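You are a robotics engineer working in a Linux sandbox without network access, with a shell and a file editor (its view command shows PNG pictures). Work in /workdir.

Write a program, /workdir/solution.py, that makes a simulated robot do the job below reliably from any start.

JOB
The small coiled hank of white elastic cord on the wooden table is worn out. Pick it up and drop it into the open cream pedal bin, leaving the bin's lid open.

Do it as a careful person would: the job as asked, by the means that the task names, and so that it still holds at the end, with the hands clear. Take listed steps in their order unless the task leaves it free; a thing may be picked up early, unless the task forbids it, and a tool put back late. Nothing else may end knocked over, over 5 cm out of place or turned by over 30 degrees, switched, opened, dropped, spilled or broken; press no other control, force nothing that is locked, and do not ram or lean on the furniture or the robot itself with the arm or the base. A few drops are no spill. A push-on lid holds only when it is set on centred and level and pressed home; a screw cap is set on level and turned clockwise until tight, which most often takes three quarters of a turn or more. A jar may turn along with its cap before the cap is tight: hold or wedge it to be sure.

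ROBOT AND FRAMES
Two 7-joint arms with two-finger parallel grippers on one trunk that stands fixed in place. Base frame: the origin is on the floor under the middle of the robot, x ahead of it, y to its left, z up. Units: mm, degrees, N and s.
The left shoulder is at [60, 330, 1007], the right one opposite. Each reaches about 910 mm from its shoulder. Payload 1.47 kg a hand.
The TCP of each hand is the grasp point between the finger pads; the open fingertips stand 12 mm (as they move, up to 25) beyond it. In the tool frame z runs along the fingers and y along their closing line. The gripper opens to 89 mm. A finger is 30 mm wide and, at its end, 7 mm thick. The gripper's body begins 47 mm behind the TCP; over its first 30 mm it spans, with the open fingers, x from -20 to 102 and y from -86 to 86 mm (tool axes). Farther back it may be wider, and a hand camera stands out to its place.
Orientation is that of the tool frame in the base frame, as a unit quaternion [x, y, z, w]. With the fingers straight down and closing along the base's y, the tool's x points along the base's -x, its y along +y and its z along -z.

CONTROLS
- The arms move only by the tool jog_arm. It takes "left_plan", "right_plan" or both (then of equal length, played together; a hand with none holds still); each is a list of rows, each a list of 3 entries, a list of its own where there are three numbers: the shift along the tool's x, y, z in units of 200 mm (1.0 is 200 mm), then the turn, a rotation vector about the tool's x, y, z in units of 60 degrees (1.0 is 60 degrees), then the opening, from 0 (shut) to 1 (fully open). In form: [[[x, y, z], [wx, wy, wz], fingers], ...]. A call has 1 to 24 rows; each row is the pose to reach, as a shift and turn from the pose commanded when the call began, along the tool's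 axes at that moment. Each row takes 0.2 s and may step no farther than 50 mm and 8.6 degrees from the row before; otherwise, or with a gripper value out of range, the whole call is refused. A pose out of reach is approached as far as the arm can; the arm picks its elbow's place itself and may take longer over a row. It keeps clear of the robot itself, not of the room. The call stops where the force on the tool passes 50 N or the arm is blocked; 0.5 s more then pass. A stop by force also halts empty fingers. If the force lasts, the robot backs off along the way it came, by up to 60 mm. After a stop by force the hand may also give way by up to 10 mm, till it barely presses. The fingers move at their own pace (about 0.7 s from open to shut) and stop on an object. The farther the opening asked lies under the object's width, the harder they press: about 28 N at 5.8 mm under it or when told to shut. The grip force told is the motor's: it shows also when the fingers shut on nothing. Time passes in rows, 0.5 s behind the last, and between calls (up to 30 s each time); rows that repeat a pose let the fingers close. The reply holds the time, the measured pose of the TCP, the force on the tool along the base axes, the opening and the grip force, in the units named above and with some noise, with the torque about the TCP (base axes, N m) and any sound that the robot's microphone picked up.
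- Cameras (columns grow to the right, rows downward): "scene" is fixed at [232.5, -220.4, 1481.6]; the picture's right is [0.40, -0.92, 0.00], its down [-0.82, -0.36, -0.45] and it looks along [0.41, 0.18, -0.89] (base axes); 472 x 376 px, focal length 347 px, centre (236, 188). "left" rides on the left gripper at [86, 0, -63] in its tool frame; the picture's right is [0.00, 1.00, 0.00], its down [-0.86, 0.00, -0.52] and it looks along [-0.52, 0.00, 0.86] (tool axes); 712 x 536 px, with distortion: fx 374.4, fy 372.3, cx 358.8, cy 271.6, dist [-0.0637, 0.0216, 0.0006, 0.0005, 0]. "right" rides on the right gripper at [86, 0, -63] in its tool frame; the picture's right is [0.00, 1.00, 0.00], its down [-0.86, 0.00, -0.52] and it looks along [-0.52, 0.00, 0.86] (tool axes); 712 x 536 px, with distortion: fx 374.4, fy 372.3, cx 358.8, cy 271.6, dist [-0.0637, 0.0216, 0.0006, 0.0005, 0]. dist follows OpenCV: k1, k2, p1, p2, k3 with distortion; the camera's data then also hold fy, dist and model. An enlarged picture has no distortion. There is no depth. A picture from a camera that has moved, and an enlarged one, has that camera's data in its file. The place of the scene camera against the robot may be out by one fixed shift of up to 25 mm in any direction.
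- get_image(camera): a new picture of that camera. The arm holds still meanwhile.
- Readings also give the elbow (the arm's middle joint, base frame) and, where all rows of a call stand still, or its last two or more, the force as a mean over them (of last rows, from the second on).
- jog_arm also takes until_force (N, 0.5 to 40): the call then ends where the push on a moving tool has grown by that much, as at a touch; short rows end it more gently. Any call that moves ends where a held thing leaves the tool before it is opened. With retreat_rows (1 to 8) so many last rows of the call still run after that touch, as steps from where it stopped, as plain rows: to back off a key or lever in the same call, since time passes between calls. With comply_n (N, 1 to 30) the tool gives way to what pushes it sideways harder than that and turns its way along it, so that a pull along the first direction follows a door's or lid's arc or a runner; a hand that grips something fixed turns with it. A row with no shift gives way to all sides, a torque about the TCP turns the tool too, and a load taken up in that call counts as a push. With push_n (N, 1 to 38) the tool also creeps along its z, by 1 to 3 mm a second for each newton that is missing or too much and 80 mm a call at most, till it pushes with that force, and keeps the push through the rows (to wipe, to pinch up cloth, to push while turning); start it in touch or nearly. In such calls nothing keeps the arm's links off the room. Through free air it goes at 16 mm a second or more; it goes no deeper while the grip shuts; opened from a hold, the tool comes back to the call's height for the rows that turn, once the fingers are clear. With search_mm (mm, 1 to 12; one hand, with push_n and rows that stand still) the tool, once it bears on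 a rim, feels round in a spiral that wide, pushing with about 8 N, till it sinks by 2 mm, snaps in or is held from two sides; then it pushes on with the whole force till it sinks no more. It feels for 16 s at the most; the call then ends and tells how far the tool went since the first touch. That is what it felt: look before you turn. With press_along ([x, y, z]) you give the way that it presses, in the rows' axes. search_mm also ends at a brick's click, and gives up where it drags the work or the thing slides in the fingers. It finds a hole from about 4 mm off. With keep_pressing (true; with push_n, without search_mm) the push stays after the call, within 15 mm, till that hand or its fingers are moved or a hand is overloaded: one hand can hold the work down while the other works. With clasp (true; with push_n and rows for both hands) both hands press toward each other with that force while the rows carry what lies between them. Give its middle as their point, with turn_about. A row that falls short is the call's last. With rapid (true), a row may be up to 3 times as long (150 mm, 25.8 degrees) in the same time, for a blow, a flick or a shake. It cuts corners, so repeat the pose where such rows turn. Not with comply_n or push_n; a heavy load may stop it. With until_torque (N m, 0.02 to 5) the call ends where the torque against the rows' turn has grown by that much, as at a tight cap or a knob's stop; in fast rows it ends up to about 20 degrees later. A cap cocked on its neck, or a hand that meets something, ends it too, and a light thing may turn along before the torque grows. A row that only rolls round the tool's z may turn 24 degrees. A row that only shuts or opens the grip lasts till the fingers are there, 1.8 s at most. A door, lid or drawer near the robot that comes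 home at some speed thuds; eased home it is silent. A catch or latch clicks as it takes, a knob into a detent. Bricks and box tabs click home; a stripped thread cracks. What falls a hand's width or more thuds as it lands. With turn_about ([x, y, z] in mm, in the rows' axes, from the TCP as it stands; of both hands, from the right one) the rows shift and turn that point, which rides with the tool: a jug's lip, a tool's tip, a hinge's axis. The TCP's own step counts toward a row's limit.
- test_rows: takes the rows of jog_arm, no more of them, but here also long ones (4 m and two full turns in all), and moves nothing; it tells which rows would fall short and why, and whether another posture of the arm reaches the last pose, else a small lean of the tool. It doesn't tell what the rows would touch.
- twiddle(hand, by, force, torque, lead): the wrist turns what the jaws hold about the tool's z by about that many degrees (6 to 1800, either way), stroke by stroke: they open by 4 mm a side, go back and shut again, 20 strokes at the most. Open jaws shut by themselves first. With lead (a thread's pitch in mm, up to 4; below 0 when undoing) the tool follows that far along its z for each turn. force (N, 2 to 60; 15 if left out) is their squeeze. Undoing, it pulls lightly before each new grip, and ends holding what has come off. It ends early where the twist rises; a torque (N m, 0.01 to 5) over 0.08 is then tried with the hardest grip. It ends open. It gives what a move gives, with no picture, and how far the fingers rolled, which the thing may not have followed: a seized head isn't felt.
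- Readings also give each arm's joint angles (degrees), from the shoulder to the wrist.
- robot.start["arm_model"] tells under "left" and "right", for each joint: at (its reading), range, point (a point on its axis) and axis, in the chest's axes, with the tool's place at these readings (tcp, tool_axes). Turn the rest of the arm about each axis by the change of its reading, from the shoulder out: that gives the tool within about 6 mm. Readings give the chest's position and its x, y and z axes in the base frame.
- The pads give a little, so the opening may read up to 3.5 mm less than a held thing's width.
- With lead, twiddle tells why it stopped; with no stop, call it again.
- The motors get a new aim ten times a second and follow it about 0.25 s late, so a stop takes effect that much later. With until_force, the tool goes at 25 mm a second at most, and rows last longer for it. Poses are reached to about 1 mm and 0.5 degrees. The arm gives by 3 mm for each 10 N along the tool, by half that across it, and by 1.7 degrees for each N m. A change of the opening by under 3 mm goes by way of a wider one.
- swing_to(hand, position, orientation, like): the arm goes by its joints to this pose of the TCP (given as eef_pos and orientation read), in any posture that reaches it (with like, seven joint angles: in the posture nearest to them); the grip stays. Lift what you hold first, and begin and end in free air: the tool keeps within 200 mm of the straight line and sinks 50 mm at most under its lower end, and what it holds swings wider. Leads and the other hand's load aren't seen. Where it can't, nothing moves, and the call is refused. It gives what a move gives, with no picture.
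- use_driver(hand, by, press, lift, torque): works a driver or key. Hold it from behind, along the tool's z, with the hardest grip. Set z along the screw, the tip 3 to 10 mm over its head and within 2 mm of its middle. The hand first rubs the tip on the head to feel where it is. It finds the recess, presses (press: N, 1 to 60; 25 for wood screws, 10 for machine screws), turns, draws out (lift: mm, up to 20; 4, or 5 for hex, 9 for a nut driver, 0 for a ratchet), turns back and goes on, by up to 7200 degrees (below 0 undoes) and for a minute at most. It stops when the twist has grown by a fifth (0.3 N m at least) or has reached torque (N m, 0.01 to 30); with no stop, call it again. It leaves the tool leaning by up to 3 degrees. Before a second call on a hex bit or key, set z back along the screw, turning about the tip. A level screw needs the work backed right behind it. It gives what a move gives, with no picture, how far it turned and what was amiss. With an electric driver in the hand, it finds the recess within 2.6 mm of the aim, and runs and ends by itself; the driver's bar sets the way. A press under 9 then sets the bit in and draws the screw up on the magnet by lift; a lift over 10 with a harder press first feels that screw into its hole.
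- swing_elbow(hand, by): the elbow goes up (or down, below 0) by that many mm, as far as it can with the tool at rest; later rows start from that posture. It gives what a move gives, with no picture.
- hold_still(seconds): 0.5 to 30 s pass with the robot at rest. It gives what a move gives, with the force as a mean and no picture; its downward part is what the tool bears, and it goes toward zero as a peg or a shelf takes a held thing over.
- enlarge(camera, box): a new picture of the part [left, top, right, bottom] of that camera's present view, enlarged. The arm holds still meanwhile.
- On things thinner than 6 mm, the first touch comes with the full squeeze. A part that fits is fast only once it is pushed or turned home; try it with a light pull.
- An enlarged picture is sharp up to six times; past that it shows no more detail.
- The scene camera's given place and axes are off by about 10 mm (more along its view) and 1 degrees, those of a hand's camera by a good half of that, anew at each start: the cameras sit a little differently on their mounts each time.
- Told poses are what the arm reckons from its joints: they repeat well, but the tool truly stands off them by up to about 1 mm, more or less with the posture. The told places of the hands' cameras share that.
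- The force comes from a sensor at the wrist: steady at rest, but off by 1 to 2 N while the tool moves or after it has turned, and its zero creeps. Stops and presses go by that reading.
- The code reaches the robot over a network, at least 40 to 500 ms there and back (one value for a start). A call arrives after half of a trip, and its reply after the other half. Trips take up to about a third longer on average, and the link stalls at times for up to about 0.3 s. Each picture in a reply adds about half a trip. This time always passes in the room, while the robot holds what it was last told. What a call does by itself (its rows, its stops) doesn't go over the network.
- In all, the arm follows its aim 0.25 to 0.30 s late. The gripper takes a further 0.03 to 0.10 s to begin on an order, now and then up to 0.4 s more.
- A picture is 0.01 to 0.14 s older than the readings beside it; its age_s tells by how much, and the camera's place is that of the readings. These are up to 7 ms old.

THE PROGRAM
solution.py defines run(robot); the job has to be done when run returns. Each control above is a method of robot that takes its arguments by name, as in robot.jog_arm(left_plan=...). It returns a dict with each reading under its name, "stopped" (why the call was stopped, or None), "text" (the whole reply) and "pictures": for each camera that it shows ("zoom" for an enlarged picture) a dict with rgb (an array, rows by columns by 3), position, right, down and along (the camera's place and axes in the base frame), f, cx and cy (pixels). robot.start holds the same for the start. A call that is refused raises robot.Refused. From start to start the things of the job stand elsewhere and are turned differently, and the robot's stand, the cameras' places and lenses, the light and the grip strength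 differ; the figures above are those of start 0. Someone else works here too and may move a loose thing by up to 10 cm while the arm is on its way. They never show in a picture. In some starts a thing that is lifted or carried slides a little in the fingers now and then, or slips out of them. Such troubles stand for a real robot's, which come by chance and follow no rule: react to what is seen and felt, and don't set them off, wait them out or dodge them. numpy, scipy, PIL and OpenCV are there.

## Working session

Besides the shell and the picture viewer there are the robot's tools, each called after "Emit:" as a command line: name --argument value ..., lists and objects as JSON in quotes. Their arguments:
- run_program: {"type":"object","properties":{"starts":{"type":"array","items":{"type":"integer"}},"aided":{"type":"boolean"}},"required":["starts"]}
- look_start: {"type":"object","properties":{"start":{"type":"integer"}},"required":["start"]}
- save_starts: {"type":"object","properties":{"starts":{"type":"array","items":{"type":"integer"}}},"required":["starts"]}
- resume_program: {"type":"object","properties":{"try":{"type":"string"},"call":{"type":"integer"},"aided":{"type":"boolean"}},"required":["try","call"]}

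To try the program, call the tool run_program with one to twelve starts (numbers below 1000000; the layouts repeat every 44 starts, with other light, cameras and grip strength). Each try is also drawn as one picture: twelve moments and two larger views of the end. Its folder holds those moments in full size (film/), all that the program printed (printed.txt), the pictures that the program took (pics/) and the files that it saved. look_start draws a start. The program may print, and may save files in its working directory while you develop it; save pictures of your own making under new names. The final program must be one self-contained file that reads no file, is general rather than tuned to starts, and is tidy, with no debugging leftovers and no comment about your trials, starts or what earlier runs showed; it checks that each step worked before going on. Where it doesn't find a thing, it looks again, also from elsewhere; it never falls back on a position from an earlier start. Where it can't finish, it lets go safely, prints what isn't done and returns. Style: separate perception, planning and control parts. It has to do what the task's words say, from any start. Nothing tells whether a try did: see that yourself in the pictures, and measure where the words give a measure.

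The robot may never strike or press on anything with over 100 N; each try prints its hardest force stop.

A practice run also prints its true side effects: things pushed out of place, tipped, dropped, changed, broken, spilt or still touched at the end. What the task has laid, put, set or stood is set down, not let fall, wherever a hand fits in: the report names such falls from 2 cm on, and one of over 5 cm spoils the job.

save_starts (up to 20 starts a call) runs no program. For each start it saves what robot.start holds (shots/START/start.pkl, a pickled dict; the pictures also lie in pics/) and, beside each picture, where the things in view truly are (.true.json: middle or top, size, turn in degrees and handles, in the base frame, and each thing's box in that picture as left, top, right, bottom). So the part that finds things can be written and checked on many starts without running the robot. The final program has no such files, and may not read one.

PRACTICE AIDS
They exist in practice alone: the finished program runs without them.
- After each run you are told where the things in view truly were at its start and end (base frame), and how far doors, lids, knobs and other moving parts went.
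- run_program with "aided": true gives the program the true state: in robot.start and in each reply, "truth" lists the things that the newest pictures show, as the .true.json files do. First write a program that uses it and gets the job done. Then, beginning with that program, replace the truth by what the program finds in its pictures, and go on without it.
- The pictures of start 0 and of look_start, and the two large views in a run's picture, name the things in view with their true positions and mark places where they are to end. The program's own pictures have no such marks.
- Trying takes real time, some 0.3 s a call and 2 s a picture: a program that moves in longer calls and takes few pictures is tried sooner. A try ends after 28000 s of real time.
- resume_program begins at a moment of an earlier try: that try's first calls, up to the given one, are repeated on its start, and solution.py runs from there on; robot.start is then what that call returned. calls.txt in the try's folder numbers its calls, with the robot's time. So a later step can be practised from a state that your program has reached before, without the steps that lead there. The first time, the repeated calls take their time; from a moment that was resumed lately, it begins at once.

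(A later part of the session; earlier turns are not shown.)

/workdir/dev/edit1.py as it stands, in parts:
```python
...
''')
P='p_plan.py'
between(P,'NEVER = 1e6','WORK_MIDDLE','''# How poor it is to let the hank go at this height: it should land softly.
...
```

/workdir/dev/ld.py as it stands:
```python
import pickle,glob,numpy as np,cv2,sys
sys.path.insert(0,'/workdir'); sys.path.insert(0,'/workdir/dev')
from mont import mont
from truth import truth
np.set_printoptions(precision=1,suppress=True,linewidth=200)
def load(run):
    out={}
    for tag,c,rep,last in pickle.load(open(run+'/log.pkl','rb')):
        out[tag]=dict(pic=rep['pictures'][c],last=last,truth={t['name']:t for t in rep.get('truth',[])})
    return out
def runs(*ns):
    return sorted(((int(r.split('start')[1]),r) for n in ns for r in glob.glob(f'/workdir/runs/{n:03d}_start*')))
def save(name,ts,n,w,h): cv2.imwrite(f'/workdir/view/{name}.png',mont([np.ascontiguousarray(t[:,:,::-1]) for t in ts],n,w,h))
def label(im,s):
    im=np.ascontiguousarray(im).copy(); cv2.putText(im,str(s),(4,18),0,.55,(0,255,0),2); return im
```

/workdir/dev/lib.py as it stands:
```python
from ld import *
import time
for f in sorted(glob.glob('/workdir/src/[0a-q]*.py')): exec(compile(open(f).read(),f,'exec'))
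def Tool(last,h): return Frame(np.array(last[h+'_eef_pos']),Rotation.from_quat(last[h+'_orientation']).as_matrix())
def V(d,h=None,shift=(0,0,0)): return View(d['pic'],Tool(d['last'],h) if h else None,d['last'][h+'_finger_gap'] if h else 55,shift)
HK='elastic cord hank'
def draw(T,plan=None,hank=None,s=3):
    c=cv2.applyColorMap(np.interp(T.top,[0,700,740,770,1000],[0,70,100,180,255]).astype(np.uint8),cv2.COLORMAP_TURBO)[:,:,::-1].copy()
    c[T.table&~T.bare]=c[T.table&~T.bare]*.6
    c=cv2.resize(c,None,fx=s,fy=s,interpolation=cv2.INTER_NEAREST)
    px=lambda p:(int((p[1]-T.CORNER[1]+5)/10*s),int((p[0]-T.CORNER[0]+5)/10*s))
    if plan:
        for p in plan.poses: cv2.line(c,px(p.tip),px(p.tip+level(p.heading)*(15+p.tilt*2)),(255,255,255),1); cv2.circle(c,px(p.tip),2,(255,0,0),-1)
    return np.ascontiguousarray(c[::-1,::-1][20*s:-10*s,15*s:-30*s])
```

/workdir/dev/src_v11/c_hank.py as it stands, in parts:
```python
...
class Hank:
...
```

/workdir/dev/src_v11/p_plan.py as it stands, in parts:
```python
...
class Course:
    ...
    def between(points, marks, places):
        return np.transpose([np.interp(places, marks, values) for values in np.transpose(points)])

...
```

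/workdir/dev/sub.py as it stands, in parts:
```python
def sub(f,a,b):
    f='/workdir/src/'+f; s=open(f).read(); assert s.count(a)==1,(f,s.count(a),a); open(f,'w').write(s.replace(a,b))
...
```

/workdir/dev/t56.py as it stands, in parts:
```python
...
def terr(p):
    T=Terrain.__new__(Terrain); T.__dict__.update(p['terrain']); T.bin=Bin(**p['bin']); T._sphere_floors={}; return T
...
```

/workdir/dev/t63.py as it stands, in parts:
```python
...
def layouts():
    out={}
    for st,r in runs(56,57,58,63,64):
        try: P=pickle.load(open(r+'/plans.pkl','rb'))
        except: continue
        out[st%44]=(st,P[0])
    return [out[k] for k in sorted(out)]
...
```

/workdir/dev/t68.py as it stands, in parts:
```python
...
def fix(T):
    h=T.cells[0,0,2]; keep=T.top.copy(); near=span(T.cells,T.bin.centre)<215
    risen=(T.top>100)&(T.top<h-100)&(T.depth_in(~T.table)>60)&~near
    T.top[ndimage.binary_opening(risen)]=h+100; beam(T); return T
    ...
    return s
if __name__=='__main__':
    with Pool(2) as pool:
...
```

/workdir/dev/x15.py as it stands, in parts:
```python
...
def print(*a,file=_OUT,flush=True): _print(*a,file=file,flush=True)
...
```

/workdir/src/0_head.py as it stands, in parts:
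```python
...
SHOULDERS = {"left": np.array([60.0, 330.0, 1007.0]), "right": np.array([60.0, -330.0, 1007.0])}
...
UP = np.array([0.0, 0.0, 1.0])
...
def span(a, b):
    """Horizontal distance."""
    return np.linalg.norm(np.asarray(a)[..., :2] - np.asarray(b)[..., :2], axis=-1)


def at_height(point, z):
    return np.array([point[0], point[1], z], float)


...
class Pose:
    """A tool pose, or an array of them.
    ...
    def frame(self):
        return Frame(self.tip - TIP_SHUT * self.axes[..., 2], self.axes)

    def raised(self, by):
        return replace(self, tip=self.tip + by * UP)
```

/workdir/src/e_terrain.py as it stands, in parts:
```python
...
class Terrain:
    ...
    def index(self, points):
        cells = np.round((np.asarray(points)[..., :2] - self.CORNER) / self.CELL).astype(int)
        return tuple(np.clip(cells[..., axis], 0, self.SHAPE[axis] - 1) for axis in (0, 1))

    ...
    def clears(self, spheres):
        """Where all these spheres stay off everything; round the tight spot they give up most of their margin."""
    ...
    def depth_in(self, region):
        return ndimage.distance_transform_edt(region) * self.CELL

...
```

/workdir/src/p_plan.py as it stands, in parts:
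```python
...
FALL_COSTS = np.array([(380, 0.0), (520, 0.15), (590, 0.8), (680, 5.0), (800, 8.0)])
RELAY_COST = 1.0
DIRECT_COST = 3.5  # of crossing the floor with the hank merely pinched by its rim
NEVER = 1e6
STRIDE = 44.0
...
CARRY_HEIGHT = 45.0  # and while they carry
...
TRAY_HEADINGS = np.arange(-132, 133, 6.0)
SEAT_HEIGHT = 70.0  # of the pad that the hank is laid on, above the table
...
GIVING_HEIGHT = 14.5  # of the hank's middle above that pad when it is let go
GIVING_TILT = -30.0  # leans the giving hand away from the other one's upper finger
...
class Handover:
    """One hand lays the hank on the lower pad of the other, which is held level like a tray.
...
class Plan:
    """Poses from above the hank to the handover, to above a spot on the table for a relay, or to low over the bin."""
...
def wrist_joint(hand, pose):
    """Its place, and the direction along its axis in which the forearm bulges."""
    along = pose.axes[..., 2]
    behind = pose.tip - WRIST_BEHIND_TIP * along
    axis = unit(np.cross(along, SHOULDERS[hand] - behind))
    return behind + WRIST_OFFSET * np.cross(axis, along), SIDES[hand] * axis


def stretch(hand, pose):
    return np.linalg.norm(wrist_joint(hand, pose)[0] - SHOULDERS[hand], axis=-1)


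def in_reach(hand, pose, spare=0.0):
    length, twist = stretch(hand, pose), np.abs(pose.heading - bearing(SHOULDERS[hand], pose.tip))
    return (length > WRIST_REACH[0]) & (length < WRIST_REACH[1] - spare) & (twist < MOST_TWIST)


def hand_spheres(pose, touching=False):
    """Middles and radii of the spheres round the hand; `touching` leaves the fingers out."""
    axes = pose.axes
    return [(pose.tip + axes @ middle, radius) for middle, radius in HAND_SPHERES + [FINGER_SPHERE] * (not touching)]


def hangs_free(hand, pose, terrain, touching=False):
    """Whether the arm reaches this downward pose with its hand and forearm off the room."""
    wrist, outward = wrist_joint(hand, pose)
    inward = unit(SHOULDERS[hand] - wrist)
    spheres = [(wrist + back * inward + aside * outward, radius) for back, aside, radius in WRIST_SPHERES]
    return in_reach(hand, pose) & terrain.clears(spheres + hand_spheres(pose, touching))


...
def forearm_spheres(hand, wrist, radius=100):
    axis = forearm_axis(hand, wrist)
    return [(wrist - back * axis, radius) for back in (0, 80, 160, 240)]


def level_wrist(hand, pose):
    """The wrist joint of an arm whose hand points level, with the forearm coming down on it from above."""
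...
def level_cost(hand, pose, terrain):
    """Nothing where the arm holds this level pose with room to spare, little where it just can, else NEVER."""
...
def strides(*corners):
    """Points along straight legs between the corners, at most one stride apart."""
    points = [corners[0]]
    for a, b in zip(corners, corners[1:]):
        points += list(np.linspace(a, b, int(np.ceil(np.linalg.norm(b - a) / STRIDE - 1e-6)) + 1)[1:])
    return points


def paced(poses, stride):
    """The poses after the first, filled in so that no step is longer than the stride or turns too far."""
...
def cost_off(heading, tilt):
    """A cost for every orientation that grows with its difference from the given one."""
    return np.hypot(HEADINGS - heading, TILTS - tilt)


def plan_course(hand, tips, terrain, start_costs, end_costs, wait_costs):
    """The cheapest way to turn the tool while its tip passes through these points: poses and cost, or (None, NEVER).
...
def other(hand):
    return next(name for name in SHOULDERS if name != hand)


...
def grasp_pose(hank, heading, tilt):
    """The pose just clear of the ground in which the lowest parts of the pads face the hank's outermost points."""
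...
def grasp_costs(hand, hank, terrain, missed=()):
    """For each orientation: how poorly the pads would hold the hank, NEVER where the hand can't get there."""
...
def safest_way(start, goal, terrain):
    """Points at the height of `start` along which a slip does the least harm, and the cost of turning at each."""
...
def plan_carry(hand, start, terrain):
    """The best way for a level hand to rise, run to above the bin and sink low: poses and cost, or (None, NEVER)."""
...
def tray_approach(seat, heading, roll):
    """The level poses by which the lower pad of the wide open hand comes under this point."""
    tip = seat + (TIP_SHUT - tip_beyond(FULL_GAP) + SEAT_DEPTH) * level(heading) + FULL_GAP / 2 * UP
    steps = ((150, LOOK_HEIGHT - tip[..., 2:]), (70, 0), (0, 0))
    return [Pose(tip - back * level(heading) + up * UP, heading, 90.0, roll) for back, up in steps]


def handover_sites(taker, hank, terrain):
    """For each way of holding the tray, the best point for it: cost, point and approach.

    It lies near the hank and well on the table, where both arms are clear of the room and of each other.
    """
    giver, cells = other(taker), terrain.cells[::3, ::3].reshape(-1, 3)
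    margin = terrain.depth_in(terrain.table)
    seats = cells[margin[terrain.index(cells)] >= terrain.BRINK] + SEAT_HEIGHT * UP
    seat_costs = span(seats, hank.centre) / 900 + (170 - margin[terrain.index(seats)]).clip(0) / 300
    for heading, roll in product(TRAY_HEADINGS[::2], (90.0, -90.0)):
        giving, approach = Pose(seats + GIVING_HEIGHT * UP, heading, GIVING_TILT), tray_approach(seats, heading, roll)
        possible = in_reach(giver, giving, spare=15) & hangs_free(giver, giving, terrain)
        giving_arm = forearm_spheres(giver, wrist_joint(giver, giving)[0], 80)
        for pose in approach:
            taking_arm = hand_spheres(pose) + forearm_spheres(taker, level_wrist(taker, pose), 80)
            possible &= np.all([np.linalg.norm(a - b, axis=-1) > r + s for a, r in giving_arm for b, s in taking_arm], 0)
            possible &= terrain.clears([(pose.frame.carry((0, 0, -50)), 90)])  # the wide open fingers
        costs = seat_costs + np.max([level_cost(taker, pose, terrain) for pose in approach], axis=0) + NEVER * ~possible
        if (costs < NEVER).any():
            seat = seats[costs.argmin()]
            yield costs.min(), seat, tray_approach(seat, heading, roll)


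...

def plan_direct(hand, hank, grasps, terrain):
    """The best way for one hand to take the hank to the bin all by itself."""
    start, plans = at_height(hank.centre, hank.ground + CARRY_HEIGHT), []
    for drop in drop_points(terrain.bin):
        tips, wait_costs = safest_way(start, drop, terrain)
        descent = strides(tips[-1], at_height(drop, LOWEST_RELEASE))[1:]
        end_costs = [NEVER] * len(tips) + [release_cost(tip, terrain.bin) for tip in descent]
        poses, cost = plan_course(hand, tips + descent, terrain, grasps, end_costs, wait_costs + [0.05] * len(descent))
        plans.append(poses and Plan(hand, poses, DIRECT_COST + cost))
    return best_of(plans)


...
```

```bash
cd /workdir/dev && cat > t69.py <<'E'
from t68 import *
import lib
def one(a):
    st,p=a; T=fix(terr(p)); h=Hank(**p['hank']); margin=T.depth_in(T.table)-T.depth_in(~T.table)
    cells=T.cells[::2,::2].reshape(-1,3); seats=cells[(margin[T.index(cells)]>-60)&(cells[:,0]<900)&(np.abs(cells[:,1]-150)<300)]+70*UP; m=margin[T.index(seats)]
    okB={b:np.max([level_cost('right',q,T) for q in tray_approach(seats,b,90.)],axis=0)<NEVER for b in np.arange(24,115,6.)}
    s=f'{st%44:2d} hank {h.centre[:2].round()} m{margin[T.index(h.centre)]:4.0f} |'
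    for dmax,tilt,tw,spare in ((0,-30,125,15),(0,-30,125,5),(18,-30,140,5),(30,-35,150,5),(42,-40,160,5),(60,-45,160,5)):
        lib.MOST_TWIST=tw; best=(-99,)
        for b,ok in okB.items():
            g=Pose(seats+14*UP,b+dmax,tilt); k=ok&in_reach('left',g,spare)
            if k.any(): i=np.where(k,m,-999).argmax(); best=max(best,(m[i],b,*seats[i,:2]))
        s+=' '+'%4.0f b%3.0f (%3.0f,%3.0f) |'%best
    return s
if __name__=='__main__':
    with Pool(2) as pool:
        for s in pool.imap(one,layouts()): print(s,flush=True)
E
python t69.py
```

```text
 0 hank [691.  75.] m  57 |   71 b 90 (720, 60) |   85 b 84 (740, 60) |   99 b 78 (760, 60) |  113 b 72 (780, 60) |  127 b 60 (800, 60) |  141 b 54 (820, 60) |
 1 hank [676. 310.] m 290 |  290 b 84 (680,180) |  290 b 84 (680,180) |  290 b 84 (680,180) |  290 b 84 (680,180) |  290 b 84 (680,180) |  290 b 84 (680,180) |
 2 hank [629. -39.] m  28 |  170 b 84 (720, 80) |  175 b 84 (740, 60) |  175 b 84 (740, 60) |  175 b 84 (740, 60) |  175 b 84 (740, 60) |  175 b 78 (740, 60) |
 3 hank [461. 634.] m 260 |  170 b 78 (540,380) |  170 b 78 (540,380) |  170 b 78 (540,380) |  170 b 78 (540,380) |  170 b 78 (540,380) |  170 b 78 (540,380) |
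 4 hank [766.  84.] m 100 |   71 b 90 (720, 60) |   85 b 84 (740, 60) |   99 b 78 (760, 60) |  113 b 72 (780, 60) |  127 b 60 (800, 60) |  141 b 54 (820, 60) |
 5 hank [820. 251.] m 127 |  158 b 84 (720,100) |  175 b 78 (740,100) |  191 b 72 (760,100) |  205 b 66 (780,100) |  205 b 66 (780,100) |  216 b 54 (800,100) |
 6 hank [719. 150.] m  71 |  120 b 84 (720, 80) |  127 b 84 (740, 60) |  149 b 72 (760, 80) |  163 b 66 (780, 80) |  177 b 60 (800, 80) |  177 b 60 (800, 80) |
 7 hank [786. 116.] m  64 |   22 b 78 (720,140) |   28 b 78 (740,120) |   42 b 72 (760,120) |   54 b 66 (760,140) |   57 b 60 (780,120) |   57 b 60 (780,120) |
 8 hank [735. 211.] m  42 |  135 b 84 (740, 80) |  135 b 84 (740, 80) |  149 b 78 (760, 80) |  163 b 66 (780, 80) |  177 b 60 (800, 60) |  191 b 54 (820, 60) |
 9 hank [745. 156.] m  78 |   99 b 84 (720,100) |  106 b 78 (740,120) |  127 b 72 (760,100) |  141 b 66 (780,100) |  141 b 66 (780,100) |  156 b 54 (800,100) |
10 hank [741.  78.] m  36 |   72 b 90 (720,  0) |   72 b 90 (720,  0) |  106 b 78 (760,  0) |  120 b 78 (780,  0) |  135 b 72 (800,  0) |  149 b 60 (820,  0) |
11 hank [600. 325.] m  70 |  190 b 84 (720,120) |  190 b 84 (720,120) |  190 b 84 (720,120) |  190 b 84 (720,120) |  190 b 84 (720,120) |  190 b 78 (720,120) |
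12 hank [819. 288.] m  42 |  120 b 84 (720, 80) |  128 b 84 (740, 60) |  149 b 72 (760, 80) |  163 b 66 (780, 80) |  177 b 60 (800, 80) |  184 b 54 (820, 60) |
13 hank [757.  62.] m 120 |  125 b 90 (720,  0) |  125 b 90 (720,  0) |  156 b 78 (760,  0) |  170 b 72 (780,  0) |  184 b 66 (800,  0) |  198 b 60 (820,  0) |
14 hank [726.  26.] m  57 |   99 b 84 (720,100) |  113 b 78 (740,100) |  127 b 72 (760,100) |  141 b 66 (780,100) |  141 b 66 (780,100) |  156 b 54 (800,100) |
15 hank [452. 269.] m 170 |  275 b102 (560,160) |  275 b102 (560,160) |  275 b102 (560,160) |  275 b 96 (560,160) |  275 b 96 (560,160) |  275 b 78 (560,160) |
16 hank [905. 168.] m 149 |  106 b 90 (720, 40) |  120 b 84 (740, 40) |  135 b 78 (760, 40) |  149 b 72 (780, 40) |  163 b 66 (800, 40) |  177 b 54 (820, 40) |
17 hank [902. 290.] m 106 |   99 b 84 (720,120) |  113 b 78 (740,120) |  127 b 72 (760,120) |  135 b 66 (780,100) |  141 b 60 (780,120) |  149 b 54 (800,100) |
18 hank [792. 226.] m  71 |   99 b 84 (720,120) |  113 b 78 (740,120) |  127 b 72 (760,120) |  135 b 66 (780,100) |  141 b 60 (780,120) |  149 b 54 (800,100) |
19 hank [794. 108.] m  80 |   90 b 78 (720,140) |   90 b 78 (720,140) |  110 b 72 (740,160) |  130 b 60 (760,160) |  130 b 60 (760,160) |  130 b 60 (760,160) |
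20 hank [737. 224.] m  28 |   99 b 84 (720,100) |  113 b 78 (740,100) |  127 b 72 (760,100) |  141 b 66 (780,100) |  141 b 66 (780,100) |  156 b 54 (800,100) |
21 hank [729. 349.] m 200 |  190 b 84 (720,120) |  190 b 84 (720,120) |  210 b 72 (740,140) |  230 b 60 (760,160) |  230 b 60 (760,160) |  230 b 60 (760,160) |
22 hank [831. 257.] m  71 |  135 b 84 (740, 80) |  135 b 84 (740, 60) |  149 b 78 (760, 60) |  163 b 72 (780, 60) |  177 b 60 (800, 60) |  191 b 54 (820, 60) |
23 hank [534. 264.] m 190 |  286 b102 (620,120) |  286 b102 (620,120) |  286 b 96 (620,120) |  286 b 96 (620,120) |  286 b 96 (620,120) |  286 b 78 (620,120) |
24 hank [720. 101.] m  57 |  127 b 90 (720,  0) |  127 b 90 (720,  0) |  156 b 78 (760,  0) |  170 b 78 (780,  0) |  170 b 78 (780,  0) |  170 b 72 (780,  0) |
25 hank [828.  87.] m 191 |  120 b 90 (720, 60) |  135 b 84 (740, 60) |  149 b 78 (760, 60) |  163 b 72 (780, 60) |  177 b 60 (800, 60) |  191 b 54 (820, 60) |
26 hank [596. 302.] m 220 |  250 b 78 (640,280) |  250 b 78 (640,280) |  250 b 78 (640,280) |  250 b 78 (640,280) |  250 b 78 (640,280) |  250 b 78 (640,280) |
27 hank [763.  59.] m 149 |  149 b 84 (720,100) |  163 b 78 (740,100) |  177 b 72 (760,100) |  191 b 66 (780,100) |  191 b 66 (780,100) |  205 b 54 (800,100) |
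28 hank [783. 123.] m 156 |  120 b 78 (720,140) |  127 b 78 (740,120) |  141 b 72 (760,120) |  149 b 66 (760,140) |  156 b 60 (780,120) |  156 b 60 (780,120) |
29 hank [744.   5.] m  92 |   99 b 90 (720, 40) |  113 b 84 (740, 40) |  127 b 78 (760, 40) |  141 b 72 (780, 40) |  156 b 66 (800, 40) |  170 b 54 (820, 40) |
```

```bash
cd /workdir/dev && cat > edit2.py <<'E'
from sub import *
P='p_plan.py'
between(P,'def handover_sites','def plan_direct','''def apart(these, those):
    """Whether two sets of spheres keep off each other."""
    return np.all([np.linalg.norm(a - b, axis=-1) > r + s for (a, r), (b, s) in product(these, those)], axis=0)


def handover_sites(taker, hank, terrain):
    """For each way of holding the tray, the best point for it: cost, point and approach.

    It lies near the hank and well on the table, where both arms are clear of the room and of each other.
    """
    giver, margin = other(taker), terrain.depth_in(terrain.table)
    places = terrain.cells[::2, ::2][terrain.table[::2, ::2]] + SEAT_HEIGHT * UP
    for heading, roll in product(TRAY_HEADINGS, (90.0, -90.0)):
        seats = places[in_reach(giver, Pose(places + GIVING_HEIGHT * UP, heading, GIVING_TILT), spare=8)]
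        giving, approach = Pose(seats + GIVING_HEIGHT * UP, heading, GIVING_TILT), tray_approach(seats, heading, roll)
        costs = np.max([level_cost(taker, pose, terrain) for pose in approach], axis=0)
        if not (costs < NEVER).any():
            continue
        possible = hangs_free(giver, giving, terrain)
        giving_arm = forearm_spheres(giver, wrist_joint(giver, giving)[0], 80)
        for pose in approach:
            possible &= apart(giving_arm, hand_spheres(pose) + forearm_spheres(taker, level_wrist(taker, pose), 80))
            possible &= terrain.clears([(pose.frame.carry((0, 0, -50)), 90)])  # round the wide open fingers
        costs += span(seats, hank.centre) / 900 + np.interp(margin[terrain.index(seats)], *BRINK_COSTS.T)
        if (costs[possible] < NEVER).any():
            seat = seats[possible][costs[possible].argmin()]
            yield costs[possible].min(), seat, tray_approach(seat, heading, roll)


def plan_giving(hand, hank, grasps, terrain, seat, heading):
    """The poses from above the hank to where it is let go onto the tray, and their cost; or (None, NEVER)."""
    tips, wait_costs = safest_way(at_height(hank.centre, hank.ground + CARRY_HEIGHT), seat, terrain)
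    climb = strides(tips[-1], seat + 2 * GIVING_HEIGHT * UP)[1:]
    end_costs = [NEVER] * (len(tips) + len(climb) - 1) + [NEVER * (cost_off(heading, GIVING_TILT) > 0)]
    poses, cost = plan_course(hand, tips + climb, terrain, grasps, end_costs, wait_costs + [0.05] * len(climb))
    if poses:
        grasp = grasp_pose(hank, poses[0].heading, poses[0].tilt)
        held = poses[-1].axes @ ((hank.centre - grasp.tip) @ grasp.axes)
        giving = replace(poses[-1], tip=seat + GIVING_HEIGHT * UP - held)
        poses[-1:] = giving.raised(GIVING_HEIGHT), giving
    return poses, cost


def plan_handover(giver, hank, grasps, terrain):
    """The best way for one hand to pick the hank up and give it to the other, which takes it to the bin."""
    taker, best, to_beat = other(giver), None, NEVER
    for site_cost, seat, approach in sorted(handover_sites(taker, hank, terrain), key=lambda site: site[0]):
        if site_cost + grasps.min() + WORTH_SEEKING > to_beat:
            break
        carry, carry_cost = plan_carry(taker, approach[1], terrain)
        if site_cost + carry_cost + grasps.min() < to_beat:
            poses, cost = plan_giving(giver, hank, grasps, terrain, seat, approach[2].heading)
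            if site_cost + carry_cost + cost < to_beat:
                to_beat, carry = site_cost + carry_cost + cost, [approach[2], *paced([approach[2], *carry], STRIDE)]
                best = Plan(giver, poses[:-1], to_beat, taker, Handover(poses[-1], approach, carry))
    return best


''')
sub(P,'''RELAY_COST = 1.0
''','''# How poor it is to hand it over this far inside the table's edge, over which it might bounce.
BRINK_COSTS = np.array([(0, 1.0), (50, 0.55), (100, 0.25), (170, 0.0)])
WORTH_SEEKING = 0.5  # a search ends when it can't gain more than this
RELAY_COST = 1.0
''')
E
python edit2.py && python t68.py
```

```text
 0 hank [691.  75.] l>r c0.88 pick 90/0 n7 seat [741.  63.] b84 roll90 top 865 end z490 h72 a93 n21 3.5s off 0 roomy 0.0
 1 hank [676. 310.] l>r c1.56 pick 24/35 n14 seat [621. 271.] b90 roll90 top 862 end z487 h36 a112 n30 2.9s off 0 roomy 0.0
 2 hank [629. -39.] l>r c0.83 pick 0/5 n16 seat [741.  67.] b84 roll90 top 862 end z487 h84 a88 n21 5.9s off 0 roomy 0.0
 3 hank [461. 634.] l>r c0.71 pick 126/10 n10 seat [542. 388.] b78 roll90 top 863 end z488 h78 a76 n23 1.4s off 0 roomy 0.0
 4 hank [766.  84.] l>r c1.18 pick -6/10 n14 seat [704.  67.] b66 roll-90 top 864 end z489 h66 a84 n20 6.7s off 0 roomy 0.0
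 5 hank [820. 251.] l>r c1.07 pick -24/15 n16 seat [703. 108.] b66 roll90 top 862 end z537 h66 a102 n22 2.7s off 0 roomy 0.0
 6 hank [719. 150.] l>r c0.74 pick 90/0 n7 seat [721.  83.] b78 roll90 top 864 end z489 h42 a62 n21 0.9s off 0 roomy 0.0
 7 hank [786. 116.] l>- c3.90 pick -24/15 n24 END [ 442. -132.  380.] 2.1s
 8 hank [735. 211.] l>r c0.80 pick -12/0 n17 seat [721.  83.] b78 roll90 top 866 end z491 h48 a50 n18 1.3s off 0 roomy 0.0
 9 hank [745. 156.] l>r c1.06 pick -42/0 n19 seat [702. 102.] b66 roll90 top 865 end z490 h60 a77 n20 2.5s off 0 roomy 0.0
10 hank [741.  78.] l>r c2.45 pick 54/15 n16 seat [683.   8.] b66 roll90 top 866 end z491 h66 a65 n19 17.0s off 0 roomy 0.0
11 hank [600. 325.] l>r c0.71 pick -18/0 n7 seat [620. 301.] b18 roll90 top 863 end z488 h-48 a-81 n28 3.8s off 0 roomy 0.0
12 hank [819. 288.] l>r c1.24 pick -36/15 n20 seat [721.  90.] b78 roll90 top 859 end z484 h78 a102 n22 1.3s off 0 roomy 0.0
13 hank [757.  62.] l>r c3.12 pick 48/25 n12 seat [569.   2.] b12 roll90 top 861 end z511 h-30 a-50 n20 24.4s off 0 roomy 0.0
14 hank [726.  26.] l>r c1.22 pick -72/10 n26 seat [723. 108.] b72 roll90 top 861 end z486 h66 a83 n20 6.2s off 0 roomy 0.4
15 hank [452. 269.] l>r c0.59 pick -24/0 n7 seat [462. 260.] b-12 roll90 top 864 end z514 h-24 a-36 n28 9.2s off 45 roomy 0.0
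16 hank [905. 168.] l>r c2.58 pick -12/45 n16 seat [704.  51.] b72 roll90 top 865 end z490 h66 a89 n20 1.9s off 0 roomy 0.0
17 hank [902. 290.] l>r c2.46 pick -24/40 n17 seat [723. 131.] b72 roll90 top 859 end z484 h66 a102 n24 0.9s off 0 roomy 0.0
18 hank [792. 226.] l>r c1.79 pick -78/20 n26 seat [723. 128.] b72 roll90 top 865 end z490 h72 a41 n20 6.2s off 0 roomy 0.0
19 hank [794. 108.] l>r c1.92 pick -60/20 n21 seat [705. 187.] b60 roll90 top 857 end z532 h90 a98 n19 4.2s off 0 roomy 0.0
20 hank [737. 224.] l>r c1.32 pick 0/0 n14 seat [721. 103.] b78 roll90 top 860 end z535 h78 a88 n18 9.4s off 45 roomy 0.0
21 hank [729. 349.] l>r c0.63 pick 102/0 n10 seat [721. 122.] b84 roll90 top 863 end z488 h66 a82 n22 1.2s off 0 roomy 0.0
22 hank [831. 257.] l>r c3.47 pick 54/35 n14 seat [722.  91.] b78 roll90 top 866 end z591 h66 a92 n20 11.1s off 0 roomy 0.0
23 hank [534. 264.] l>r c0.72 pick -54/0 n22 seat [540. 260.] b72 roll-90 top 861 end z486 h36 a60 n26 8.1s off 0 roomy 0.0
24 hank [720. 101.] l>r c1.12 pick 84/5 n8 seat [721.   8.] b84 roll90 top 863 end z488 h72 a110 n22 4.9s off 0 roomy 0.0
25 hank [828.  87.] l>r c3.25 pick 30/40 n15 seat [722.  91.] b78 roll90 top 861 end z486 h78 a53 n20 4.1s off 0 roomy 0.0
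26 hank [596. 302.] l>r c0.58 pick 84/0 n12 seat [603. 300.] b18 roll90 top 863 end z488 h-12 a-35 n27 1.4s off 0 roomy 0.0
27 hank [763.  59.] l>r c1.62 pick -30/30 n19 seat [724. 111.] b72 roll90 top 860 end z485 h72 a77 n19 5.9s off 0 roomy 0.0
28 hank [783. 123.] l>r c1.56 pick -60/15 n21 seat [684. 148.] b60 roll90 top 858 end z483 h66 a33 n20 9.9s off 0 roomy 0.0
29 hank [744.   5.] l>r c1.70 pick -78/20 n26 seat [702.  50.] b72 roll90 top 863 end z488 h72 a100 n21 12.4s off 0 roomy 0.0
```

```bash
cd /workdir/dev && cat > t70.py <<'E'
from t68 import *
for st,p in layouts():
    if st%44 not in (7,10,22,13,25): continue
    T=fix(terr(p)); h=Hank(**p['hank']); margin=T.depth_in(T.table)
    print(st%44,'bin',T.bin.centre,T.bin.lid_side,'grasps',{k:round(grasp_costs(k,h,T).min(),2) for k in SHOULDERS})
    for taker in SHOULDERS:
      S=sorted(handover_sites(taker,h,T),key=lambda s:s[0])
      for c,seat,ap in S[:5]:
        carry,cc=plan_carry(taker,ap[1],T); g=plan_giving(other(taker),h,grasp_costs(other(taker),h,T),T,seat,ap[2].heading)
        print('   ',taker,f'{c:.2f}',seat,'m',margin[T.index(seat)].round(),ap[2].heading,ap[2].roll,f'carry {cc:.2f}',carry and (carry[-1].tip,carry[-1].heading),f'give {g[1]:.2f}')
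E
python t70.py
```

```text
7 bin [ 442. -132.  345.] 9.0 grasps {'left': np.float64(0.39), 'right': np.float64(3.35)}
10 bin [426. -68. 345.] 159.0 grasps {'left': np.float64(0.87), 'right': np.float64(0.82)}
    left 0.51 [720.    0.  821.4] m 72.0 -90.0 90.0 carry 0.38 (array([426. , -68. , 540.8]), np.float64(-114.0)) give 1000000.00
    left 0.51 [720.    0.  821.4] m 72.0 -90.0 -90.0 carry 0.12 (array([426. , -68. , 490.8]), np.float64(-90.0)) give 1000000.00
    left 0.51 [720.    0.  821.4] m 72.0 -84.0 90.0 carry 0.39 (array([426. , -68. , 540.8]), np.float64(-114.0)) give 1000000.00
    left 0.51 [720.    0.  821.4] m 72.0 -84.0 -90.0 carry 0.13 (array([426. , -68. , 490.8]), np.float64(-90.0)) give 1000000.00
    left 0.58 [720.  -20.  821.4] m 64.0 -78.0 90.0 carry 0.40 (array([426. , -68. , 540.8]), np.float64(-114.0)) give 1000000.00
    right 0.51 [720.    0.  821.4] m 72.0 84.0 90.0 carry 0.12 (array([426. , -68. , 490.8]), np.float64(84.0)) give 1000000.00
    right 0.51 [720.    0.  821.4] m 72.0 84.0 -90.0 carry 0.12 (array([426. , -68. , 490.8]), np.float64(84.0)) give 1000000.00
    right 0.51 [720.    0.  821.4] m 72.0 90.0 90.0 carry 0.12 (array([426. , -68. , 490.8]), np.float64(90.0)) give 1000000.00
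    right 0.51 [720.    0.  821.4] m 72.0 90.0 -90.0 carry 0.12 (array([426. , -68. , 490.8]), np.float64(90.0)) give 1000000.00
    right 0.54 [720.   20.  821.4] m 63.0 78.0 90.0 carry 0.12 (array([426. , -68. , 490.8]), np.float64(78.0)) give 1000000.00
13 bin [ 722. -300.  345.] 240.0 grasps {'left': np.float64(1.51), 'right': np.float64(1.17)}
    left 0.24 [720.   20.  816.5] m 120.0 -90.0 90.0 carry 8.33 (array([ 699.5, -261. ,  861. ]), np.float64(-72.0)) give 1000000.00
    left 0.24 [720.   20.  816.5] m 120.0 -90.0 -90.0 carry 8.34 (array([ 677., -300.,  861.]), np.float64(-66.0)) give 1000000.00
    left 0.24 [720.   20.  816.5] m 120.0 -84.0 90.0 carry 8.32 (array([ 699.5, -261. ,  861. ]), np.float64(-72.0)) give 1000000.00
    left 0.24 [720.   20.  816.5] m 120.0 -84.0 -90.0 carry 8.33 (array([ 677., -300.,  861.]), np.float64(-66.0)) give 1000000.00
    left 0.30 [720.  -20.  816.5] m 113.0 -78.0 90.0 carry 8.31 (array([ 699.5, -261. ,  861. ]), np.float64(-72.0)) give 1000000.00
    right 0.21 [740.   40.  816.5] m 120.0 84.0 90.0 carry 4.50 (array([ 744.5, -261. ,  661. ]), np.float64(30.0)) give 1000000.00
    right 0.21 [740.   40.  816.5] m 120.0 84.0 -90.0 carry 2.18 (array([ 699.5, -261. ,  611. ]), np.float64(24.0)) give 1000000.00
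    right 0.24 [720.   20.  816.5] m 120.0 78.0 90.0 carry 4.49 (array([ 744.5, -261. ,  661. ]), np.float64(30.0)) give 1000000.00
    right 0.24 [720.   20.  816.5] m 120.0 78.0 -90.0 carry 2.17 (array([ 699.5, -261. ,  611. ]), np.float64(24.0)) give 1000000.00
    right 0.24 [720.   20.  816.5] m 120.0 90.0 90.0 carry 4.51 (array([ 744.5, -261. ,  661. ]), np.float64(30.0)) give 1000000.00
22 bin [ 514. -252.  345.] 189.0 grasps {'left': np.float64(2.04), 'right': np.float64(1000000.0)}
    left 0.43 [720.   60.  821.1] m 120.0 -90.0 90.0 carry 0.49 (array([ 536.5, -213. ,  515.6]), np.float64(-66.0)) give 1000000.00
    left 0.43 [720.   60.  821.1] m 120.0 -90.0 -90.0 carry 0.37 (array([ 514. , -252. ,  540.6]), np.float64(-72.0)) give 1000000.00
    left 0.47 [700.   80.  821.1] m 106.0 -84.0 90.0 carry 0.48 (array([ 536.5, -213. ,  515.6]), np.float64(-66.0)) give 1000000.00
    left 0.47 [700.   80.  821.1] m 106.0 -84.0 -90.0 carry 0.36 (array([ 514. , -252. ,  540.6]), np.float64(-72.0)) give 1000000.00
    left 0.56 [680.   80.  821.1] m 92.0 -78.0 90.0 carry 0.47 (array([ 536.5, -213. ,  515.6]), np.float64(-66.0)) give 1000000.00
    right 0.35 [740.   80.  821.1] m 135.0 84.0 90.0 carry 0.86 (array([ 514. , -252. ,  590.6]), np.float64(66.0)) give 1000000.00
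    right 0.35 [740.   80.  821.1] m 135.0 84.0 -90.0 carry 1.68 (array([ 536.5, -213. ,  565.6]), np.float64(78.0)) give 1000000.00
    right 0.41 [720.   80.  821.1] m 120.0 78.0 90.0 carry 0.85 (array([ 514. , -252. ,  590.6]), np.float64(66.0)) give 2.21
    right 0.41 [720.   80.  821.1] m 120.0 78.0 -90.0 carry 1.67 (array([ 536.5, -213. ,  565.6]), np.float64(78.0)) give 2.21
    right 0.43 [720.   60.  821.1] m 120.0 90.0 90.0 carry 0.87 (array([ 514. , -252. ,  590.6]), np.float64(66.0)) give 2.22
25 bin [450.  88. 345.] None grasps {'left': np.float64(2.57), 'right': np.float64(2.84)}
    left 0.30 [720.   60.  816.5] m 120.0 -90.0 90.0 carry 0.11 (array([450.,  88., 486.]), np.float64(-90.0)) give 1000000.00
    left 0.30 [720.   60.  816.5] m 120.0 -90.0 -90.0 carry 0.11 (array([450.,  88., 486.]), np.float64(-90.0)) give 1000000.00
    left 0.37 [700.   80.  816.5] m 106.0 -84.0 90.0 carry 0.11 (array([450.,  88., 486.]), np.float64(-84.0)) give 1000000.00
    left 0.37 [700.   80.  816.5] m 106.0 -84.0 -90.0 carry 0.11 (array([450.,  88., 486.]), np.float64(-84.0)) give 1000000.00
    left 0.45 [700.   40.  816.5] m 92.0 -78.0 90.0 carry 0.11 (array([450.,  88., 486.]), np.float64(-78.0)) give 1000000.00
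    right 0.23 [740.   60.  816.5] m 135.0 84.0 90.0 carry 0.11 (array([450.,  88., 486.]), np.float64(84.0)) give 1000000.00
    right 0.23 [740.   60.  816.5] m 135.0 84.0 -90.0 carry 0.11 (array([450.,  88., 486.]), np.float64(84.0)) give 1000000.00
    right 0.30 [720.   80.  816.5] m 120.0 78.0 90.0 carry 0.11 (array([450.,  88., 486.]), np.float64(78.0)) give 2.84
    right 0.30 [720.   80.  816.5] m 120.0 78.0 -90.0 carry 0.11 (array([450.,  88., 486.]), np.float64(78.0)) give 2.84
    right 0.30 [720.   60.  816.5] m 120.0 90.0 90.0 carry 0.11 (array([450.,  88., 486.]), np.float64(90.0)) give 2.82
```

```bash
cd /workdir/dev && cat > t71.py <<'E'
from t68 import *
for st,p in layouts():
    if st%44 not in (7,): continue
    T=fix(terr(p)); h=Hank(**p['hank']); margin=T.depth_in(T.table)
    print(T.cells[T.table][:,0].min(), T.cells[T.table][T.cells[T.table][:,0].argmin()])
    for seat in ((720,140),(740,120),(700,140),(720,120),(700,120),(680,120)):
      seat=np.array([*seat,820.])
      for b in (60,66,72,78,84):
        g=Pose(seat+14*UP,float(b),-30.); ap=tray_approach(seat,float(b),90.)
        ga=forearm_spheres('left',wrist_joint('left',g)[0],80)
        print(seat,margin[T.index(seat)].round(),b,'giver',stretch('left',g).round(),stretch('left',replace(g,tilt=0.)).round(),hangs_free('left',g,T),'taker',[(int(np.linalg.norm(level_wrist('right',q)-SHOULDERS['right'])),bool(level_cost('right',q,T)<NEVER),bool(apart(ga,hand_spheres(q)+forearm_spheres('right',level_wrist('right',q),80)))) for q in ap])
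E
python t71.py
```

```text
700.0 [700.  140.  746.3]
[720. 140. 820.] 22.0 60 giver 662.0 619.0 False taker [(466, True, True), (529, True, True), (584, True, True)]
[720. 140. 820.] 22.0 66 giver 647.0 619.0 False taker [(485, True, True), (543, True, True), (592, True, True)]
[720. 140. 820.] 22.0 72 giver 633.0 619.0 True taker [(509, True, True), (560, True, True), (602, True, True)]
[720. 140. 820.] 22.0 78 giver 618.0 619.0 True taker [(537, True, True), (580, True, True), (614, True, True)]
[720. 140. 820.] 22.0 84 giver 604.0 619.0 True taker [(568, True, True), (602, True, True), (628, False, True)]
[740. 120. 820.] 28.0 60 giver 683.0 643.0 False taker [(476, True, True), (538, True, True), (591, True, True)]
[740. 120. 820.] 28.0 66 giver 669.0 643.0 False taker [(497, True, True), (553, True, True), (599, True, True)]
[740. 120. 820.] 28.0 72 giver 655.0 643.0 False taker [(522, True, True), (571, True, True), (610, True, True)]
[740. 120. 820.] 28.0 78 giver 640.0 643.0 True taker [(551, True, True), (591, True, True), (622, True, True)]
[740. 120. 820.] 28.0 84 giver 625.0 643.0 True taker [(583, True, True), (614, True, True), (637, False, True)]
[700. 140. 820.] 10.0 60 giver 642.0 600.0 True taker [(449, True, True), (512, True, True), (568, True, True)]
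[700. 140. 820.] 10.0 66 giver 628.0 600.0 True taker [(468, True, True), (527, True, True), (576, True, True)]
[700. 140. 820.] 10.0 72 giver 613.0 600.0 True taker [(492, True, True), (544, True, True), (586, True, True)]
[700. 140. 820.] 10.0 78 giver 598.0 600.0 True taker [(520, True, True), (563, True, True), (598, True, True)]
[700. 140. 820.] 10.0 84 giver 584.0 600.0 True taker [(551, True, True), (585, True, True), (612, True, True)]
[720. 120. 820.] 14.0 60 giver 664.0 625.0 False taker [(459, True, True), (521, True, True), (575, True, True)]
[720. 120. 820.] 14.0 66 giver 649.0 625.0 False taker [(479, True, True), (536, True, True), (583, True, True)]
[720. 120. 820.] 14.0 72 giver 635.0 625.0 True taker [(504, True, True), (554, True, True), (594, True, True)]
[720. 120. 820.] 14.0 78 giver 620.0 625.0 True taker [(534, True, True), (575, True, True), (607, True, True)]
[720. 120. 820.] 14.0 84 giver 605.0 625.0 True taker [(566, True, True), (597, True, True), (622, True, True)]
[700. 120. 820.] 0.0 60 giver 644.0 606.0 True taker [(442, True, True), (504, True, True), (559, True, True)]
[700. 120. 820.] 0.0 66 giver 630.0 606.0 True taker [(462, True, True), (519, True, True), (567, True, True)]
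[700. 120. 820.] 0.0 72 giver 615.0 606.0 True taker [(487, True, True), (537, True, True), (578, True, True)]
[700. 120. 820.] 0.0 78 giver 600.0 606.0 True taker [(516, True, True), (558, True, True), (591, True, True)]
[700. 120. 820.] 0.0 84 giver 586.0 606.0 True taker [(548, True, True), (581, True, True), (606, True, True)]
[680. 120. 820.] 0.0 60 giver 624.0 587.0 True taker [(425, True, True), (487, True, True), (543, True, True)]
[680. 120. 820.] 0.0 66 giver 610.0 587.0 True taker [(445, True, True), (502, True, True), (551, True, True)]
[680. 120. 820.] 0.0 72 giver 595.0 587.0 True taker [(469, True, True), (520, True, True), (562, True, True)]
[680. 120. 820.] 0.0 78 giver 581.0 587.0 True taker [(499, True, True), (541, True, True), (575, True, True)]
[680. 120. 820.] 0.0 84 giver 566.0 587.0 True taker [(531, True, True), (564, True, True), (590, True, True)]
```

```bash
cd /workdir/dev && cat > t71.py <<'E'
from t68 import *
for st,p in layouts():
    if st%44 not in (7,): continue
    T=fix(terr(p)); h=Hank(**p['hank']); margin=T.depth_in(T.table)
    print(T.cells[0,0], T.tight_spot); print(T.top[66:80,100:120].astype(int))
    seat=np.array([720,140,T.cells[0,0,2]+70])
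    for b in (72.,78.):
        ap=tray_approach(seat,b,90.)
        print([(q.tip, level_cost('right',q,T), T.clears([(q.frame.carry((0,0,-50)),90)])) for q in ap])
    print([(round(c,2),s,a[2].heading) for c,s,a in handover_sites('right',h,T)])
E
python t71.py
```

```text
[    0.  -1000.    746.3] None
[[  0  15   8  12   8   0   2   0   0   0   0   0   0   0   0   0   0   0   0   0]
 [  8  15  12  16   0   0   2   0   0   0   0   0   0   0   0   0   0   0   0   0]
 [  7  11   0   0   0   0  10   0   0   0   0   0   0   0   0   0   0   0   0   0]
 [  0  11   0   0   0   0   1   0   0   0   0   0   0   0   0   0   0   0   0   0]
 [ 11   0   0   0   0   0   0   0   0   0   7   0   0   0 756 740   0   0   0   0]
 [  0   0   0   0   0   0   0   0   2   6   3 779 746 761 757 746   0   0   0   0]
 [  0   0   0   0   0   0   0   0   9  10   3 758 756 753 747 746 746 746   0   0]
 [  0   0   0   0   0   0   0   0   9   0 746 758 756 746 746 746 746 746 746   0]
 [  0   0   0   0   0   0   3   0   0 746 756 756 747 747 747 747 747 747 746 746]
 [  0   0   0   0   0   0   0   0 746 755 753 748 748 748 748 747 749 748 746 746]
 [  0   0   0   0   0   0   0 746 753 753 747 747 747 746 746 746 748 748 746 746]
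 [  0   0   0   0   0   0 746 756 752 746 749 749 747 746 747 749 748 748 746 747]
 [  0   0   0   2   0 746 755 753 746 746 754 756 757 749 747 749 748 749 748 748]
 [  0   0   0   0 746 755 750 746 746 746 750 755 755 752 748 749 749 747 748 749]]
[(array([ 683.3,   26.9, 1075. ]), array(0.), np.True_), (array([708. , 103. , 860.7]), array(0.), np.True_), (array([729.6, 169.6, 860.7]), array(0.), np.False_)]
[(array([ 695.3,   23.7, 1075. ]), array(0.), np.True_), (array([711.9, 102. , 860.7]), array(0.), np.True_), (array([726.5, 170.4, 860.7]), array(0.), np.False_)]
[]
```

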